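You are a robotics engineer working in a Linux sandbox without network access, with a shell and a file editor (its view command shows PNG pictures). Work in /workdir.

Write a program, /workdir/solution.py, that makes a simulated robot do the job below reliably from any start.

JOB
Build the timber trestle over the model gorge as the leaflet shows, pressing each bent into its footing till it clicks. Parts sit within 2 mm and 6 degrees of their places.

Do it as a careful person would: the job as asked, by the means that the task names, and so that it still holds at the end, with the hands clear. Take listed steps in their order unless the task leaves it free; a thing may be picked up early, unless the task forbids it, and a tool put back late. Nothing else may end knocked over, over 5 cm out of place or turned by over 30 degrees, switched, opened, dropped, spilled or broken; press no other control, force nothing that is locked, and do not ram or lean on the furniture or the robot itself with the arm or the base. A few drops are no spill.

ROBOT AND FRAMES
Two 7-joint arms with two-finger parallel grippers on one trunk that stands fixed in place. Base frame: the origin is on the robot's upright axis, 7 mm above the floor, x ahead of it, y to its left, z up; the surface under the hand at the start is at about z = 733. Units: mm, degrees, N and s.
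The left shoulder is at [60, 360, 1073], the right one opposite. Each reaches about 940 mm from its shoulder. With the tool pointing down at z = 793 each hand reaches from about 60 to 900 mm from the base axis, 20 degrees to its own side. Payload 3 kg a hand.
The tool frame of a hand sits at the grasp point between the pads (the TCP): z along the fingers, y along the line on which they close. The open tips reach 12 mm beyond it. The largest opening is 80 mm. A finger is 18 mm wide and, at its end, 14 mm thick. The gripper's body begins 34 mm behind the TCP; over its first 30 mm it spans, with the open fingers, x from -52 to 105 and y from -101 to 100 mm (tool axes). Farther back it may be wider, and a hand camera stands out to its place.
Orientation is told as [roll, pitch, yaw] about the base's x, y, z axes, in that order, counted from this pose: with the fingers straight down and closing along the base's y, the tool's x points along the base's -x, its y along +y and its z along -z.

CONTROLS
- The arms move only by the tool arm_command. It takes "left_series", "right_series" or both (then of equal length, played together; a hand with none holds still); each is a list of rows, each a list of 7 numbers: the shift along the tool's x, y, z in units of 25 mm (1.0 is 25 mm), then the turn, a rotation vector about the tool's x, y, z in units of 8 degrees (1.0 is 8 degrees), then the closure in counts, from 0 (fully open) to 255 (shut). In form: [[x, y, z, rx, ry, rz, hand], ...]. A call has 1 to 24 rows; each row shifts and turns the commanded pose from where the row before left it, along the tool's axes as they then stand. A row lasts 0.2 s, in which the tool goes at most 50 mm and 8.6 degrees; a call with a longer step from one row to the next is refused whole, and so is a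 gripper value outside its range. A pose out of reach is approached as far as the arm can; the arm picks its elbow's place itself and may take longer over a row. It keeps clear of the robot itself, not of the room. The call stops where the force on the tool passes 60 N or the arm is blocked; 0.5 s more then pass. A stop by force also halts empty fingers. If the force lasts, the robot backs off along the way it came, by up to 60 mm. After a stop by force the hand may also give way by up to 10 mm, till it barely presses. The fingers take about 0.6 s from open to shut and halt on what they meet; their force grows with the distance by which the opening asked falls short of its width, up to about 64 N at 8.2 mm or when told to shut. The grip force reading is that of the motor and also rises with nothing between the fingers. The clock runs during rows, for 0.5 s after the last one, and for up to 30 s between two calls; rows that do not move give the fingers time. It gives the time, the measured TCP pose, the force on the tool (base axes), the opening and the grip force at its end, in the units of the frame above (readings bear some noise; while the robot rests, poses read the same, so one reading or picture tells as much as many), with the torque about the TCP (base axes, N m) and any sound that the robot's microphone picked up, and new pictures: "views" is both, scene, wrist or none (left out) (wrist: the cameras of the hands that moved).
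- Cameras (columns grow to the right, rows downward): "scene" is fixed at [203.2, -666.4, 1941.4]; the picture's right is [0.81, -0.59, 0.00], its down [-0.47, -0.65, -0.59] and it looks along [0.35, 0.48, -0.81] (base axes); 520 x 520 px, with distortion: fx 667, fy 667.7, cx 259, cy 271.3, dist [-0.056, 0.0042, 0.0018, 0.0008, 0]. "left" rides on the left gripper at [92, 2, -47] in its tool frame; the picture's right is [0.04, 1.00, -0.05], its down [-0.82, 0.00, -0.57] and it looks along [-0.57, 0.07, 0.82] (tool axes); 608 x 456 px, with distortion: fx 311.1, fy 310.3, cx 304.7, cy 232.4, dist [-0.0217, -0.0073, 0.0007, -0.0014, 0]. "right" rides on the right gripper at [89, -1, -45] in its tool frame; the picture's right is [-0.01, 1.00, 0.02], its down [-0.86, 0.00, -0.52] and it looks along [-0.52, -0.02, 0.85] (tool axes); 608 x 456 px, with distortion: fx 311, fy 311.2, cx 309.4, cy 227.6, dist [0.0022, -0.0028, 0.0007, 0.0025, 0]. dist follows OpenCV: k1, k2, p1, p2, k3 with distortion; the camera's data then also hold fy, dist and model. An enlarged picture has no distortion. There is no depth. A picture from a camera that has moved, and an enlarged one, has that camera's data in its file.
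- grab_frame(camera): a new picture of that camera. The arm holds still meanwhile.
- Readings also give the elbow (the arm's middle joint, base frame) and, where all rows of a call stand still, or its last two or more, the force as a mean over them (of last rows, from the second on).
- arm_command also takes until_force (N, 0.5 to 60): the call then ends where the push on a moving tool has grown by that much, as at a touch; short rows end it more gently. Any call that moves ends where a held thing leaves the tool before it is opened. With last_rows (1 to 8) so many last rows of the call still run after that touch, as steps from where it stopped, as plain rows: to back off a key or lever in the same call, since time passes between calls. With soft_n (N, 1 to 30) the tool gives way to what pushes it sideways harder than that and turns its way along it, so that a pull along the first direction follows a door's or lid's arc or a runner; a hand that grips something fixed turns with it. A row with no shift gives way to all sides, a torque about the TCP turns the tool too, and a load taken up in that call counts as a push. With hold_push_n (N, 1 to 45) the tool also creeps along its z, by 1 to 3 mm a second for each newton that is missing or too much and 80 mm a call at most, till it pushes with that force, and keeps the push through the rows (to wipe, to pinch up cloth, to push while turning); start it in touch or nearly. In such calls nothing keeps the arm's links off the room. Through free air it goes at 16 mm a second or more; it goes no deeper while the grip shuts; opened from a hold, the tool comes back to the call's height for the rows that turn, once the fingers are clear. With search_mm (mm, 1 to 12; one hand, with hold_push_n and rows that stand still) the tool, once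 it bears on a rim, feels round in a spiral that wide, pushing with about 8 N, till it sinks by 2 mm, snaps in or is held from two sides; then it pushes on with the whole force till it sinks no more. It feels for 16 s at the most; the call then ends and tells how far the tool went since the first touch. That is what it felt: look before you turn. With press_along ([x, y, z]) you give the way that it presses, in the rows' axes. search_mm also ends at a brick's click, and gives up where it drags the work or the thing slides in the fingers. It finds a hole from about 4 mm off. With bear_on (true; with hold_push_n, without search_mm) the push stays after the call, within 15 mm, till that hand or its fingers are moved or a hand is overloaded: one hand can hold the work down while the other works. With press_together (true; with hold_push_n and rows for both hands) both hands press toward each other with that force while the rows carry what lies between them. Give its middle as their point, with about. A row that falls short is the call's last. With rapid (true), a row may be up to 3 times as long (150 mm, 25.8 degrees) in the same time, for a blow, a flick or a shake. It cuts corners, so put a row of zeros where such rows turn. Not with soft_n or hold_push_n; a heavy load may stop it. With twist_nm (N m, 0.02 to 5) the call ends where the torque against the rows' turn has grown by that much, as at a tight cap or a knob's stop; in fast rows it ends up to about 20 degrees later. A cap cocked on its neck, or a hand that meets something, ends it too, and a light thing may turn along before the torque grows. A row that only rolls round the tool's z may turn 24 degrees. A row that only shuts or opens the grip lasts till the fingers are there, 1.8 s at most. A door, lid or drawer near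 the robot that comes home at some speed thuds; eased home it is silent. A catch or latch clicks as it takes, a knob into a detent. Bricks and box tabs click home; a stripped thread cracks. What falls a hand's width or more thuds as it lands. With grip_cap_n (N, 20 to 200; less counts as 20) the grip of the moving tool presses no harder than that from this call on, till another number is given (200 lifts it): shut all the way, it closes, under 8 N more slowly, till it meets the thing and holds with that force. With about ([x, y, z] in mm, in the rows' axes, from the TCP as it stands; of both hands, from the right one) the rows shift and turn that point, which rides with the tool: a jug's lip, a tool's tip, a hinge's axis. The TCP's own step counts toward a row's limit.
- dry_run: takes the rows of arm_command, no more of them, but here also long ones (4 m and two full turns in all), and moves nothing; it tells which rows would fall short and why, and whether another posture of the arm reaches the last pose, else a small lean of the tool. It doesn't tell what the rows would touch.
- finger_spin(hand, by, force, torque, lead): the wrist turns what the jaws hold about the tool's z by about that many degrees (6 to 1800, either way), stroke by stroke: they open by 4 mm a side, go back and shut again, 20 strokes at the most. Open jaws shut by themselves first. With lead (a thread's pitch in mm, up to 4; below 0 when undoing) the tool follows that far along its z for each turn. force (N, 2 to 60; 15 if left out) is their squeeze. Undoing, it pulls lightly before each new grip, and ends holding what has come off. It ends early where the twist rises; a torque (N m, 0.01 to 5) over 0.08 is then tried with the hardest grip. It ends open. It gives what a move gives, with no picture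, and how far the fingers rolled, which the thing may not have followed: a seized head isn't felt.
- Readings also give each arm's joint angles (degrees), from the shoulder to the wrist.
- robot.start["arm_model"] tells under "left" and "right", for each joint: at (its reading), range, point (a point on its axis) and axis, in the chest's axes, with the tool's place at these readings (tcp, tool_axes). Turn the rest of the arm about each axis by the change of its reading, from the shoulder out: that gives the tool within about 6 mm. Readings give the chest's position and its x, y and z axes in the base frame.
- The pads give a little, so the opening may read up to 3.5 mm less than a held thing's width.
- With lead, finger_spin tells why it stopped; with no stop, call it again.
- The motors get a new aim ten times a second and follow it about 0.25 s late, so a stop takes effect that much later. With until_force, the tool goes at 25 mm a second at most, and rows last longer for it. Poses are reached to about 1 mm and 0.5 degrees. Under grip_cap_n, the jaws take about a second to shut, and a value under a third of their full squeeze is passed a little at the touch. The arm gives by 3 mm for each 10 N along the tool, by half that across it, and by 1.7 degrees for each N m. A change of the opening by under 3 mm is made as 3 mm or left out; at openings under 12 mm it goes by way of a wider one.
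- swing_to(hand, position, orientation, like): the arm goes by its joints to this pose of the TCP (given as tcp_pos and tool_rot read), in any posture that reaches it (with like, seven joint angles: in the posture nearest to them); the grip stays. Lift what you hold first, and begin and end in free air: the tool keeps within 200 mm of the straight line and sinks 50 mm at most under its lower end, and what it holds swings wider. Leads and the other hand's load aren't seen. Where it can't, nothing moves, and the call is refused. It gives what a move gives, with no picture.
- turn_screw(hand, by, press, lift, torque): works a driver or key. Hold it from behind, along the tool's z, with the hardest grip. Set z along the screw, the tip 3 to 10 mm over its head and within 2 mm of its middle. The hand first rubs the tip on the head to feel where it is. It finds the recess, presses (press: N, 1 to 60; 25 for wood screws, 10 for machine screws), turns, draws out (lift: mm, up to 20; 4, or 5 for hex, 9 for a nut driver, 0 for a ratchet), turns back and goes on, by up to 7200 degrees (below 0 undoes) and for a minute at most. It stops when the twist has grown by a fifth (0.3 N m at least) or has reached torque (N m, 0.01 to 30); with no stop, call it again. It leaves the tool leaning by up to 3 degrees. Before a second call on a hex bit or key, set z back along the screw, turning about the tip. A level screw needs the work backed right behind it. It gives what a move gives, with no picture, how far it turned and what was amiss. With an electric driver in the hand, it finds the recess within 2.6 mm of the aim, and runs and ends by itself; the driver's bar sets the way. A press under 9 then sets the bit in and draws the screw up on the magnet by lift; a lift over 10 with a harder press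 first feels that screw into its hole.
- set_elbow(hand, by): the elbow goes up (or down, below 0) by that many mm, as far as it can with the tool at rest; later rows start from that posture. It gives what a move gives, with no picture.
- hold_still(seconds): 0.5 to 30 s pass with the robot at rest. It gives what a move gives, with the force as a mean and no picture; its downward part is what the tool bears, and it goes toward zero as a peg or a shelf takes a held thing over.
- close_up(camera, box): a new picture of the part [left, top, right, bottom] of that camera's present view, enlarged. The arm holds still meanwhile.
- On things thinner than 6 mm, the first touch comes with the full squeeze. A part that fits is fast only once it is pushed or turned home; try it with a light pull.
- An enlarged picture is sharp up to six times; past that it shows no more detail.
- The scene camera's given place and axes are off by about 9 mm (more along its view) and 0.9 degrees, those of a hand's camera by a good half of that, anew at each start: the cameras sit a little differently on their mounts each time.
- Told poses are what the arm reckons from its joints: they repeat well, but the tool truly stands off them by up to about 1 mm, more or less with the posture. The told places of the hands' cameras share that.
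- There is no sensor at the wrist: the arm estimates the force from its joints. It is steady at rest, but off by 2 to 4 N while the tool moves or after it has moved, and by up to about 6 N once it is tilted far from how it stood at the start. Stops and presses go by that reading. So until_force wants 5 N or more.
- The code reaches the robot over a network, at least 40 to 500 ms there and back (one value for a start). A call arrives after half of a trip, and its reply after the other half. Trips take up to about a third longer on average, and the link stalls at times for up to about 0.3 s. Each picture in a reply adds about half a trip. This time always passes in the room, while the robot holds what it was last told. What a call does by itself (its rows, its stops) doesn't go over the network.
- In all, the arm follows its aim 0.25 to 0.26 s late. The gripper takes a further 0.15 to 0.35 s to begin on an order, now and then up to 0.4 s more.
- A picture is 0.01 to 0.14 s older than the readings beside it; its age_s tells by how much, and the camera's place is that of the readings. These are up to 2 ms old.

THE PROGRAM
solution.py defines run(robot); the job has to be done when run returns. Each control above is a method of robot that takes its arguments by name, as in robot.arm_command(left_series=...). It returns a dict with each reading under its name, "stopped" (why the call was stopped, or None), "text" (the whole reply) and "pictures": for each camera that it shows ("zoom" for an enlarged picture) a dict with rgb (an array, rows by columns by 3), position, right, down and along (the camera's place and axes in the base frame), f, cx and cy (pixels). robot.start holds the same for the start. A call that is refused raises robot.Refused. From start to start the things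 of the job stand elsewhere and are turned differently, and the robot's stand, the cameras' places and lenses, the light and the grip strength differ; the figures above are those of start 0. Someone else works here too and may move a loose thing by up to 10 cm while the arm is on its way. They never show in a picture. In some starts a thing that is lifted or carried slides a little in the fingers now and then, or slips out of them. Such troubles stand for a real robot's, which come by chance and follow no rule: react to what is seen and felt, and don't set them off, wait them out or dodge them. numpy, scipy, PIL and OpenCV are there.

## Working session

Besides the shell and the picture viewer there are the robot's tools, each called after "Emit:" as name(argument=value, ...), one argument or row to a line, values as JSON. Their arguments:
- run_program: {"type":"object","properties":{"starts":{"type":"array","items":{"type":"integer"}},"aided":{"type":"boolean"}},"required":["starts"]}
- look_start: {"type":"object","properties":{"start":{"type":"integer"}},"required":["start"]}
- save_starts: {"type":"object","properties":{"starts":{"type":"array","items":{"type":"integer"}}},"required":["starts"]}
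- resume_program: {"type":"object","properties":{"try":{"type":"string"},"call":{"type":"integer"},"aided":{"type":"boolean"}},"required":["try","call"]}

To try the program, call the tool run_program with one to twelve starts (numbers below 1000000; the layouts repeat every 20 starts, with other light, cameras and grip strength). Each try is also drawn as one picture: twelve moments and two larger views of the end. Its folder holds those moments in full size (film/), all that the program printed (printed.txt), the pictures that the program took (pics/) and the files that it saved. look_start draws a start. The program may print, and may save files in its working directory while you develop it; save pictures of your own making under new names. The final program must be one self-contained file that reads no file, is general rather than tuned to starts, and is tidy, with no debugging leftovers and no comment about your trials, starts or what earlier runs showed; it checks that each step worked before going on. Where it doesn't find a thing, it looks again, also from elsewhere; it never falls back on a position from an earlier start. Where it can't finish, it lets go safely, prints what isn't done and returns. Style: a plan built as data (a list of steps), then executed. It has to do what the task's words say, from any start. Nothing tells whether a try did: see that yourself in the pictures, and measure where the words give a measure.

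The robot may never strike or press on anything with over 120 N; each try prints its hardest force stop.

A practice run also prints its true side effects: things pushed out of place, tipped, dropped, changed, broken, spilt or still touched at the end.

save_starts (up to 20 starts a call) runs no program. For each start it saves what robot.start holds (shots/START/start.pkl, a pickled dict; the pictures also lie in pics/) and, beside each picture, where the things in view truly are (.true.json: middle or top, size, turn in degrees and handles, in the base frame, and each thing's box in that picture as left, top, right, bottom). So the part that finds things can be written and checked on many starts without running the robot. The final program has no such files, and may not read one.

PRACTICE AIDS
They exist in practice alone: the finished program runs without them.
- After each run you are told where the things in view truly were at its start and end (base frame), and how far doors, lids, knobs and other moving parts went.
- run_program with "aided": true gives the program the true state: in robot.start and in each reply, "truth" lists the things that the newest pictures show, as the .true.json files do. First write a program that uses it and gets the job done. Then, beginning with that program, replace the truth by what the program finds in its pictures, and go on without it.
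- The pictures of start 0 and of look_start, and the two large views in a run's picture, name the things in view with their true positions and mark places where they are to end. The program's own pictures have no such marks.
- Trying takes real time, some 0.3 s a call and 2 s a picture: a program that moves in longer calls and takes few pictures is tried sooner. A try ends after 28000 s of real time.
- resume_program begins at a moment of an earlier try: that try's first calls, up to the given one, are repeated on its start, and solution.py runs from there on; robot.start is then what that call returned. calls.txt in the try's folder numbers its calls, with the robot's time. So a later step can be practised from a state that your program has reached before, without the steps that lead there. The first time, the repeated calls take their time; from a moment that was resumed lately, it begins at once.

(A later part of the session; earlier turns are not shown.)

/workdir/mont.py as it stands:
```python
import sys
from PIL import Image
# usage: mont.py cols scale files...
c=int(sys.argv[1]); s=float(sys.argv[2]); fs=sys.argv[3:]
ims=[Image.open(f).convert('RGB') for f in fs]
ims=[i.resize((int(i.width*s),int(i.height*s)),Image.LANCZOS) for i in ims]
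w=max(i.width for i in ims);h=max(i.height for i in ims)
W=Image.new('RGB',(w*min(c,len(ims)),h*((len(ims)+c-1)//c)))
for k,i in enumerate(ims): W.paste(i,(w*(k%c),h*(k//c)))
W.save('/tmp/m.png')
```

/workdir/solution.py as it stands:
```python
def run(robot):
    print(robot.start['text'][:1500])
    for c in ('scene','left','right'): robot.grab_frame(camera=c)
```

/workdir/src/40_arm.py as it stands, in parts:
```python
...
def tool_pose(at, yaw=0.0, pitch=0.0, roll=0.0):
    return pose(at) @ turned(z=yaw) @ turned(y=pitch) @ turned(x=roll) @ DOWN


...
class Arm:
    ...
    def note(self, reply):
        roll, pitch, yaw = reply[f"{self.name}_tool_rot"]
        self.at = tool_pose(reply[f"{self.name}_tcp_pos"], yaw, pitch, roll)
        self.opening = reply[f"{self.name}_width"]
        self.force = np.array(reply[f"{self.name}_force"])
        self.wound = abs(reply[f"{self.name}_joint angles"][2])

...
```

View /tmp/m.png

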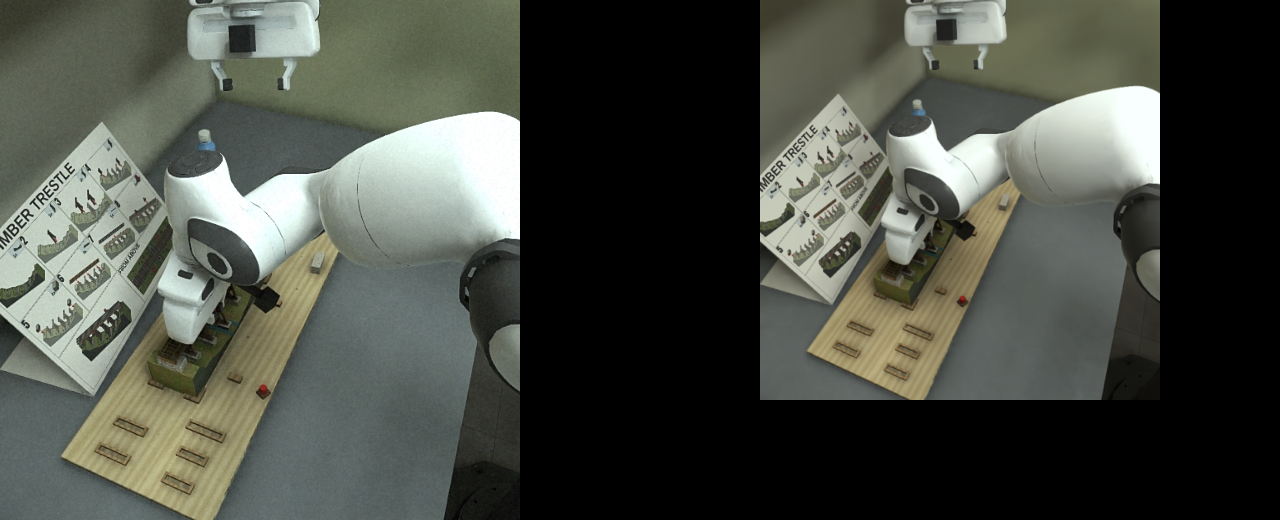

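```bash
cd /workdir; cat src/[1-4]*.py > solution.py; cat >> solution.py <<'E'
def say(*a): pass
def mk(robot,name):
    a=Arm.__new__(Arm);a.robot,a.name,a.clicks=robot,name,[];a.side=1 if name=='left' else -1;a.shoulder=np.array([60,360*a.side,1073.])
    a.note(robot.hold_still(seconds=.5));a.aim,a.closure=a.at,0;return a
def run(robot):
    arm=mk(robot,'right')
    for yaw in (10,-50):
        arm.go(tool_pose((480,-420,1100),yaw,-65),rest=3);robot.grab_frame(camera='right')
E
```

```text
(no output)
```

Emit:
resume_program(
  try="023_start85",
  call=616,
)

```text
start 85: the program crashed; ended at 1236 s after 2 calls; force stops 1, the hardest at 60 N; side effects: tr barrel0 is still touched; picture: runs/027_start85/film.png
truly, at the start (base frame, mm): stone abutment middle [704.0, -316.0, 743.0], turned 20.0 degrees; fire barrel platform middle [590.0, 9.0, 757.0], turned 7.0 degrees; stone abutment middle [774.0, -273.0, 757.0], turned 15.0 degrees; fire barrel platform middle [596.0, 131.0, 757.0], turned -120.0 degrees; stringer span middle [586.0, -204.0, 754.0], turned -96.0 degrees; stringer span middle [643.0, -210.0, 754.0], turned -96.0 degrees; stringer span middle [699.0, -217.0, 754.0], turned -96.0 degrees; bridge track middle [640.0, 32.0, 760.0], turned -96.0 degrees; short trestle bent middle [664.0, 282.0, 768.0], turned 97.0 degrees; medium trestle bent middle [785.0, 232.0, 778.0], turned 86.0 degrees; tall trestle bent middle [663.0, 221.0, 785.0], turned 84.0 degrees; medium trestle bent middle [791.0, 277.0, 778.0], turned 77.0 degrees; short trestle bent middle [674.0, 250.0, 768.0], turned 77.0 degrees; model gorge middle [722.0, 23.0, 782.0], turned -96.0 degrees; trestle board middle [700.0, 25.0, 745.0], turned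 -96.0 degrees; instant glue bottle middle [551.0, 485.0, 792.0], turned -102.0 degrees
truly, at the end (base frame, mm): stone abutment middle [576.0, -172.0, 758.0], turned -1.0 degrees; fire barrel platform middle [698.0, 75.0, 853.0], turned -7.0 degrees; stone abutment middle [736.0, 158.0, 821.0], turned 84.0 degrees; fire barrel platform middle [596.0, 131.0, 757.0], turned -120.0 degrees; stringer span middle [732.0, 120.0, 836.0], turned -96.0 degrees; stringer span middle [711.0, -75.0, 836.0], turned -97.0 degrees; stringer span middle [721.0, 22.0, 836.0], turned -96.0 degrees; bridge track middle [721.0, 23.0, 843.0], turned -96.0 degrees; short trestle bent middle [732.0, 120.0, 813.0], turned 84.0 degrees; medium trestle bent middle [727.0, 71.0, 803.0], turned 84.0 degrees; tall trestle bent middle [721.0, 23.0, 796.0], turned 84.0 degrees; medium trestle bent middle [716.0, -26.0, 803.0], turned 84.0 degrees; short trestle bent middle [711.0, -75.0, 813.0], turned 83.0 degrees; model gorge middle [721.0, 23.0, 782.0], turned -96.0 degrees; trestle board middle [700.0, 25.0, 745.0], turned -96.0 degrees; trestle leaflet middle [960.0, 8.0, 864.0], turned -90.0 degrees
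Traceback (most recent call last):
  File "solution.py", line 996, in run
    arm.go(tool_pose((480,-420,1100),yaw,-65),rest=3);robot.grab_frame(camera='right')
    ~~~~~~^^^^^^^^^^^^^^^^^^^^^^^^^^^^^^^^^^^^^^^^^^^
  File "solution.py", line 903, in go
    return self.follow(poses[1:], **options)
           ~~~~~~~~~~~^^^^^^^^^^^^^^^^^^^^^^
  File "solution.py", line 895, in follow
    raise Setback(reply["stopped"] or f"the {self.name} arm fell short")
<run_path>.Setback: stopped in row 20 (right hand): the arm was blocked (forearm on something outside); the commanded pose is now the measured one
```

```bash
cd /workdir && python3 mont.py 2 1 runs/027_start85/pics/*right.png; cat $(ls runs/027_start85/pics/*right.json | head -1)
```

```text
Traceback (most recent call last):
  File "/workdir/mont.py", line 5, in <module>
    ims=[Image.open(f).convert('RGB') for f in fs]
         ~~~~~~~~~~^^^
FileNotFoundError: [Errno 2] No such file or directory: 'runs/027_start85/pics/*right.png'
ls: cannot access 'runs/027_start85/pics/*right.json': No such file or directory
```

View /tmp/m.png

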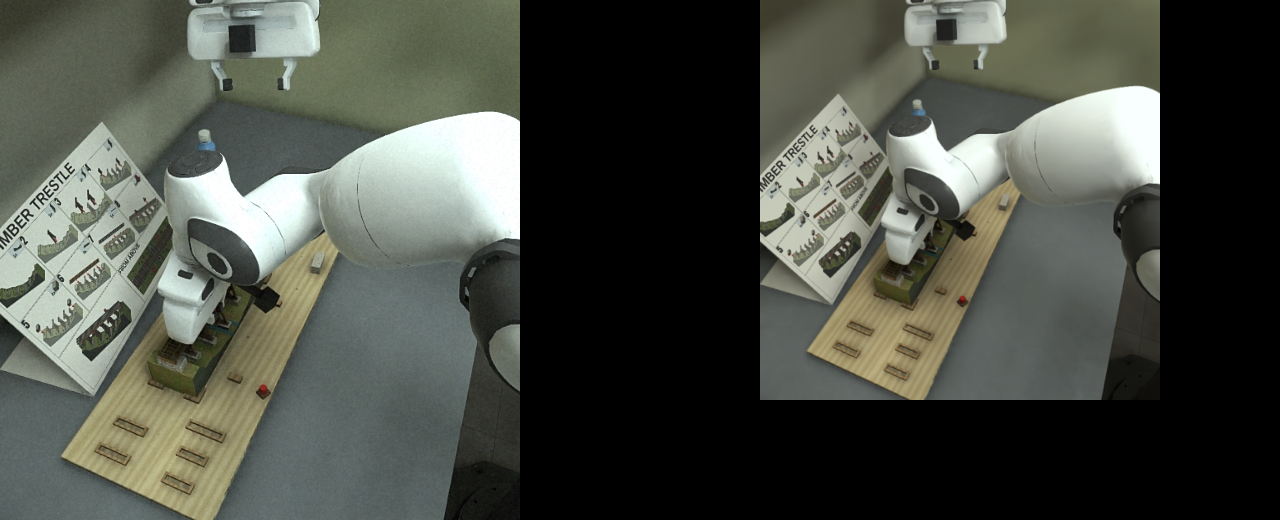

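```bash
cd /workdir; ls shots/0/pics; python3 - <<'E'
from PIL import Image,ImageDraw
import glob,json
W=Image.new('RGB',(1500,1200))
for i in range(20):
    f=glob.glob(f'/workdir/shots/{i}/pics/*scene.png')[0]
    im=Image.open(f).convert('RGB').resize((300,300));ImageDraw.Draw(im).text((3,3),str(i),fill='red');W.paste(im,(300*(i%5),300*(i//5)))
W.save('/tmp/m.png')
E
```

```text
000_left.json
000_left.png
000_left.true.json
000_right.json
000_right.png
000_right.true.json
000_scene.json
000_scene.png
000_scene.true.json
```

View /tmp/m.png

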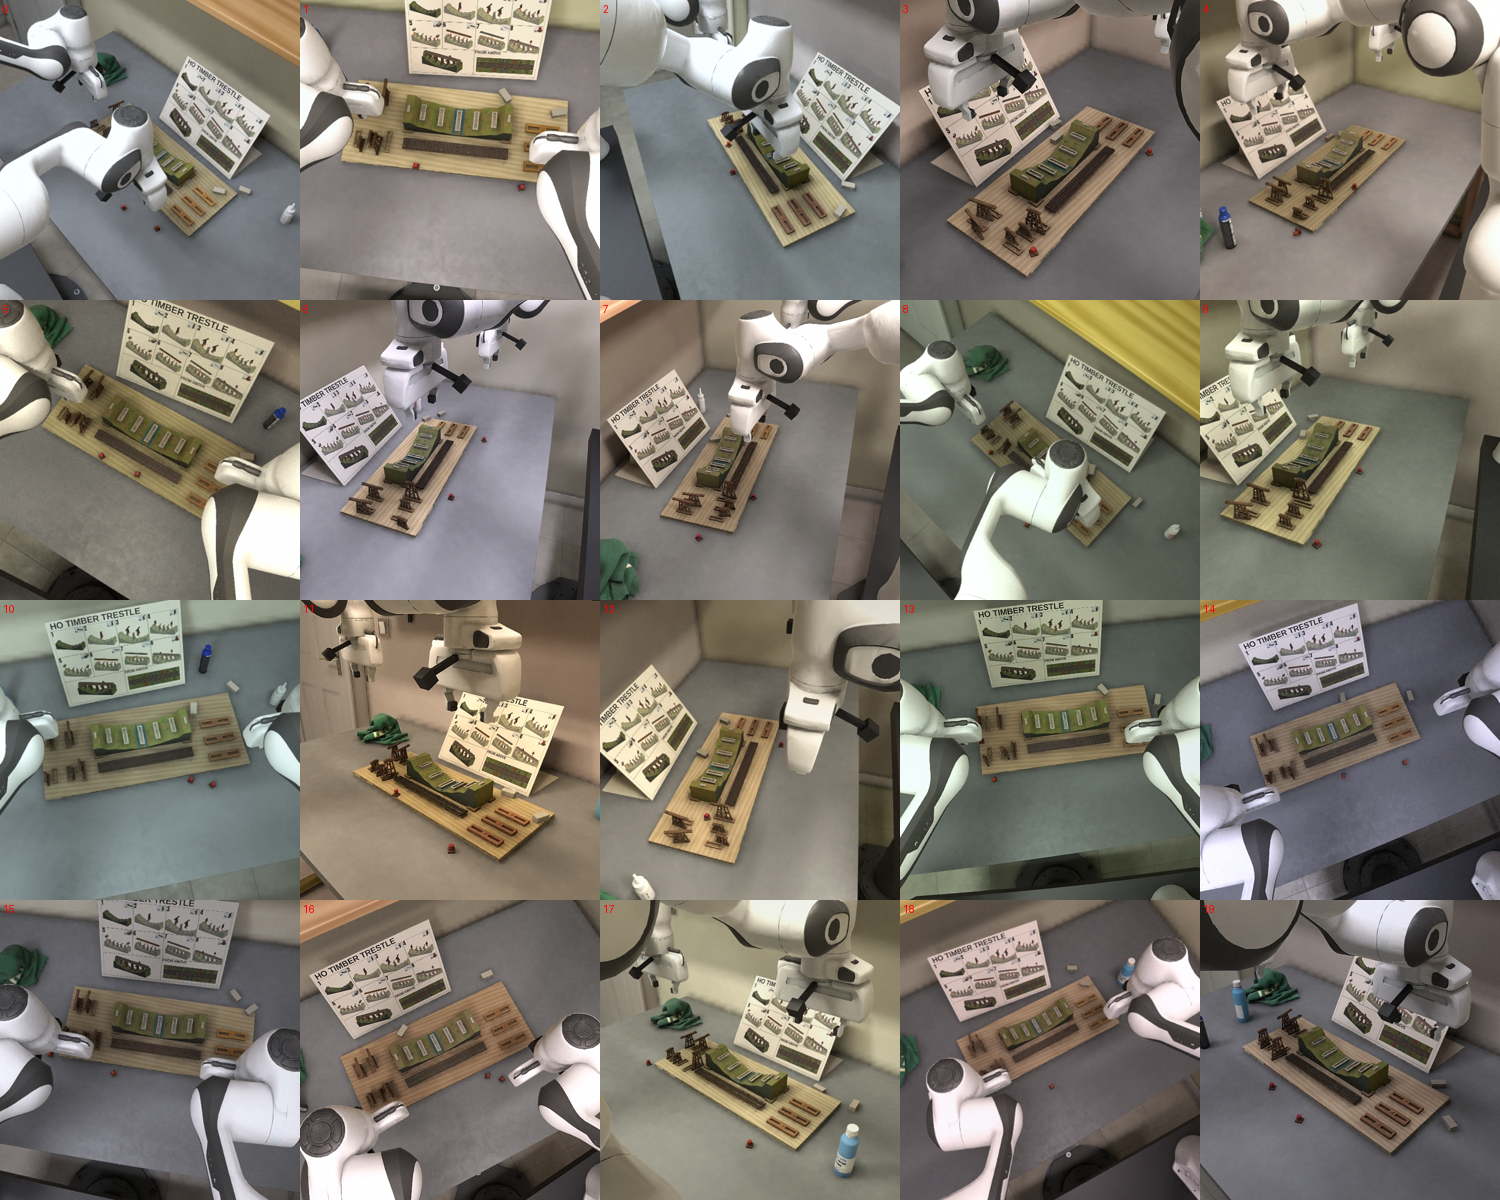

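```bash
cd /workdir; cat src/[1-4]*.py > solution.py; cat >> solution.py <<'E'
def say(*a): pass
def run(robot):
    L,R=[Arm(robot,n,[]) for n in ('left','right')]
    R.go(tool_pose((330,-420,950)))
    L.go(tool_pose((430,300,1070)))
    for y,z in ((300,1200),(100,1330)):
        L.go(tool_pose((520,y,z),-20,-55),rest=3);robot.grab_frame(camera='left')
    for x,y,z in ((560,60,1200),(380,-20,1300)):
        L.go(tool_pose((x,y,z),-65,-45),rest=3);robot.grab_frame(camera='left')
E
```

```text
(no output)
```

Emit:
run_program(
  starts=[85,82],
  aided=true,
)

```text
start 85: the program ran to its end; ended at 21 s after 10 calls; force stops 0; side effects: none; picture: runs/028_start85/film.png
truly, at the start (base frame, mm): stone abutment middle [704.0, -316.0, 743.0], turned 20.0 degrees; fire barrel platform middle [590.0, 9.0, 757.0], turned 7.0 degrees; stone abutment middle [774.0, -273.0, 757.0], turned 15.0 degrees; fire barrel platform middle [596.0, 131.0, 757.0], turned -120.0 degrees; stringer span middle [586.0, -204.0, 754.0], turned -96.0 degrees; stringer span middle [643.0, -210.0, 754.0], turned -96.0 degrees; stringer span middle [699.0, -217.0, 754.0], turned -96.0 degrees; bridge track middle [640.0, 32.0, 760.0], turned -96.0 degrees; short trestle bent middle [664.0, 282.0, 768.0], turned 97.0 degrees; medium trestle bent middle [785.0, 232.0, 778.0], turned 86.0 degrees; tall trestle bent middle [663.0, 221.0, 785.0], turned 84.0 degrees; medium trestle bent middle [791.0, 277.0, 778.0], turned 77.0 degrees; short trestle bent middle [674.0, 250.0, 768.0], turned 77.0 degrees; model gorge middle [722.0, 23.0, 782.0], turned -96.0 degrees; trestle board middle [700.0, 25.0, 745.0], turned -96.0 degrees; instant glue bottle middle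 [551.0, 485.0, 792.0], turned -102.0 degrees
truly, at the end (base frame, mm): stone abutment middle [704.0, -316.0, 743.0], turned 20.0 degrees; fire barrel platform middle [590.0, 9.0, 757.0], turned 7.0 degrees; stone abutment middle [774.0, -273.0, 757.0], turned 15.0 degrees; fire barrel platform middle [596.0, 131.0, 757.0], turned -120.0 degrees; stringer span middle [586.0, -204.0, 754.0], turned -96.0 degrees; stringer span middle [643.0, -210.0, 754.0], turned -96.0 degrees; stringer span middle [699.0, -217.0, 754.0], turned -96.0 degrees; bridge track middle [640.0, 32.0, 760.0], turned -96.0 degrees; short trestle bent middle [664.0, 282.0, 768.0], turned 97.0 degrees; medium trestle bent middle [785.0, 232.0, 778.0], turned 86.0 degrees; tall trestle bent middle [663.0, 221.0, 785.0], turned 84.0 degrees; medium trestle bent middle [791.0, 277.0, 778.0], turned 77.0 degrees; short trestle bent middle [674.0, 250.0, 768.0], turned 77.0 degrees

start 82: the program ran to its end; ended at 18 s after 10 calls; force stops 0; side effects: none; picture: runs/028_start82/film.png
truly, at the start (base frame, mm): stone abutment middle [708.0, -310.0, 765.0], turned -70.0 degrees; fire barrel platform middle [538.0, 122.0, 766.0], turned -153.0 degrees; stone abutment middle [808.0, -241.0, 751.0], turned -136.0 degrees; fire barrel platform middle [497.0, 2.0, 752.0], turned -9.0 degrees; stringer span middle [542.0, -246.0, 762.0], turned -92.0 degrees; stringer span middle [600.0, -249.0, 762.0], turned -92.0 degrees; stringer span middle [657.0, -251.0, 762.0], turned -92.0 degrees; bridge track middle [581.0, -6.0, 769.0], turned -93.0 degrees; short trestle bent middle [595.0, 275.0, 777.0], turned -92.0 degrees; medium trestle bent middle [706.0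, 221.0, 786.0], turned 88.0 degrees; tall trestle bent middle [599.0, 166.0, 793.0], turned 104.0 degrees; medium trestle bent middle [690.0, 256.0, 786.0], turned 78.0 degrees; short trestle bent middle [599.0, 246.0, 777.0], turned 87.0 degrees; model gorge middle [663.0, -10.0, 791.0], turned -92.0 degrees; trestle board middle [642.0, -9.0, 753.0], turned -92.0 degrees; rail cleaner bottle middle [618.0, 606.0, 818.0], turned -163.0 degrees
truly, at the end (base frame, mm): stone abutment middle [708.0, -310.0, 765.0], turned -70.0 degrees; stone abutment middle [808.0, -241.0, 751.0], turned -136.0 degrees; stringer span middle [542.0, -246.0, 762.0], turned -92.0 degrees; stringer span middle [600.0, -249.0, 762.0], turned -92.0 degrees; stringer span middle [657.0, -251.0, 762.0], turned -92.0 degrees; bridge track middle [581.0, -6.0, 769.0], turned -93.0 degrees; short trestle bent middle [595.0, 275.0, 777.0], turned -92.0 degrees; medium trestle bent middle [706.0, 221.0, 786.0], turned 88.0 degrees; tall trestle bent middle [599.0, 166.0, 793.0], turned 104.0 degrees; medium trestle bent middle [690.0, 256.0, 786.0], turned 78.0 degrees; short trestle bent middle [599.0, 246.0, 777.0], turned 87.0 degrees
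```

```bash
cd /workdir && ls runs/028_start85/pics; python3 mont.py 2 1 $(ls runs/028_start85/pics/*left.png | tail -4)
```

```text
000_left.json
000_left.png
000_right.json
000_right.png
000_scene.json
000_scene.png
005_left.json
005_left.png
007_left.json
007_left.png
010_left.json
010_left.png
012_left.json
012_left.png
```

View /tmp/m.png

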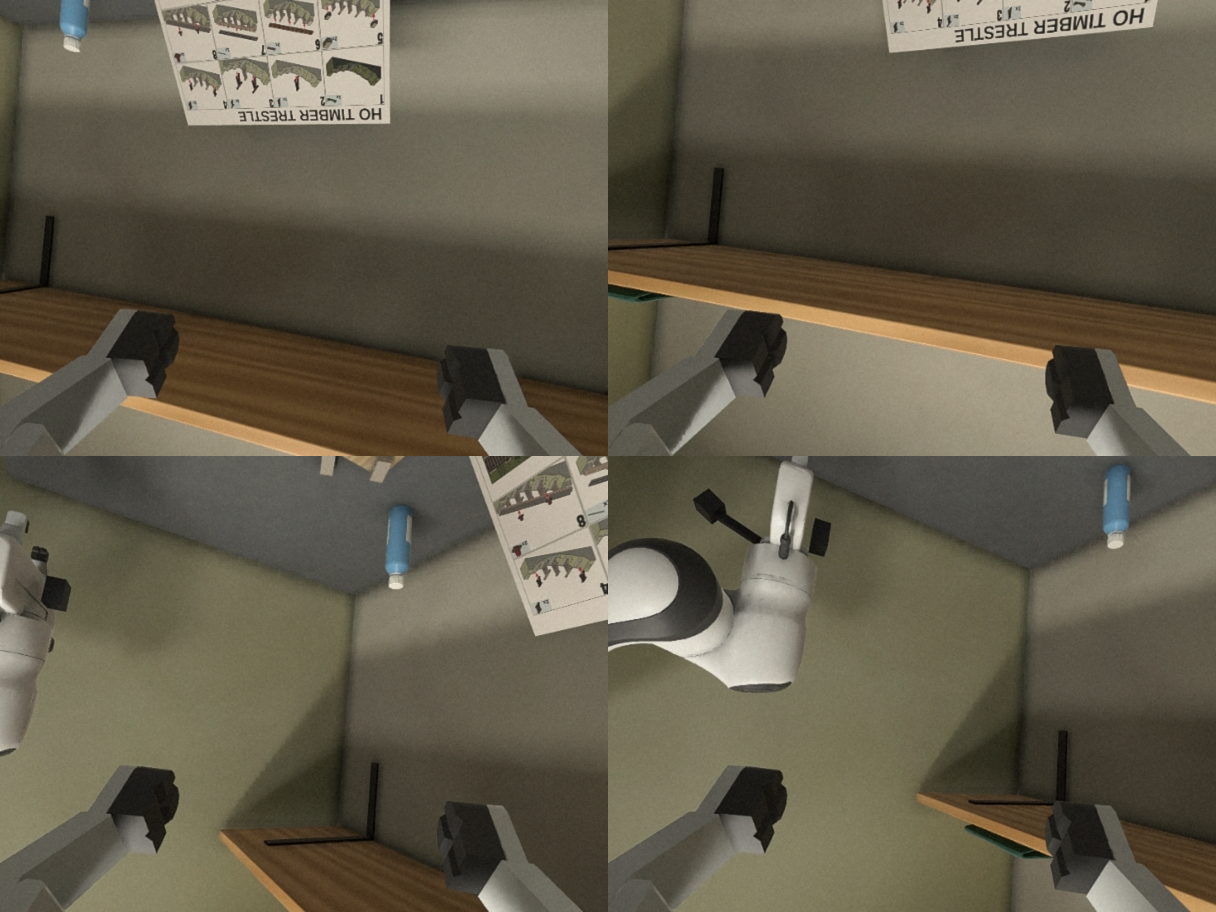

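```bash
cd /workdir && wc -l src/*.py dev/*.py | tail -70
```

```text
   176 src/10_geom.py
   175 src/20_kit.py
   396 src/30_vision.py
   241 src/40_arm.py
   268 src/50_site.py
   177 src/60_grasp.py
   338 src/70_survey.py
   335 src/80_build.py
    14 dev/b1.py
    25 dev/b2.py
    27 dev/b3.py
    20 dev/data.py
    26 dev/e1.py
    26 dev/e2.py
    28 dev/e3.py
    25 dev/e4.py
    26 dev/e5.py
    22 dev/e6.py
    19 dev/lay.py
    25 dev/mg.py
    34 dev/mp.py
    11 dev/ov.py
     8 dev/p0.py
    24 dev/p1.py
    22 dev/p2.py
    61 dev/rec.py
    23 dev/rs.py
    20 dev/sl.py
     9 dev/sub.py
    10 dev/t1.py
    21 dev/t10.py
    20 dev/t11.py
    22 dev/t12.py
    11 dev/t13.py
    11 dev/t14.py
    14 dev/t15.py
    15 dev/t16.py
    10 dev/t17.py
     8 dev/t18.py
    49 dev/t19.py
    14 dev/t2.py
    10 dev/t20.py
    10 dev/t21.py
     6 dev/t22.py
    26 dev/t23.py
    15 dev/t24.py
    20 dev/t25.py
    21 dev/t3.py
    30 dev/t30.py
    27 dev/t31.py
    12 dev/t32.py
    26 dev/t33.py
    11 dev/t34.py
    13 dev/t35.py
    22 dev/t4.py
     2 dev/t5.py
     2 dev/t6.py
    16 dev/t7.py
    35 dev/t8.py
    16 dev/t9.py
    80 dev/tools.py
     6 dev/tr.py
    13 dev/ts.py
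    51 dev/xlib.py
  3276 total
```

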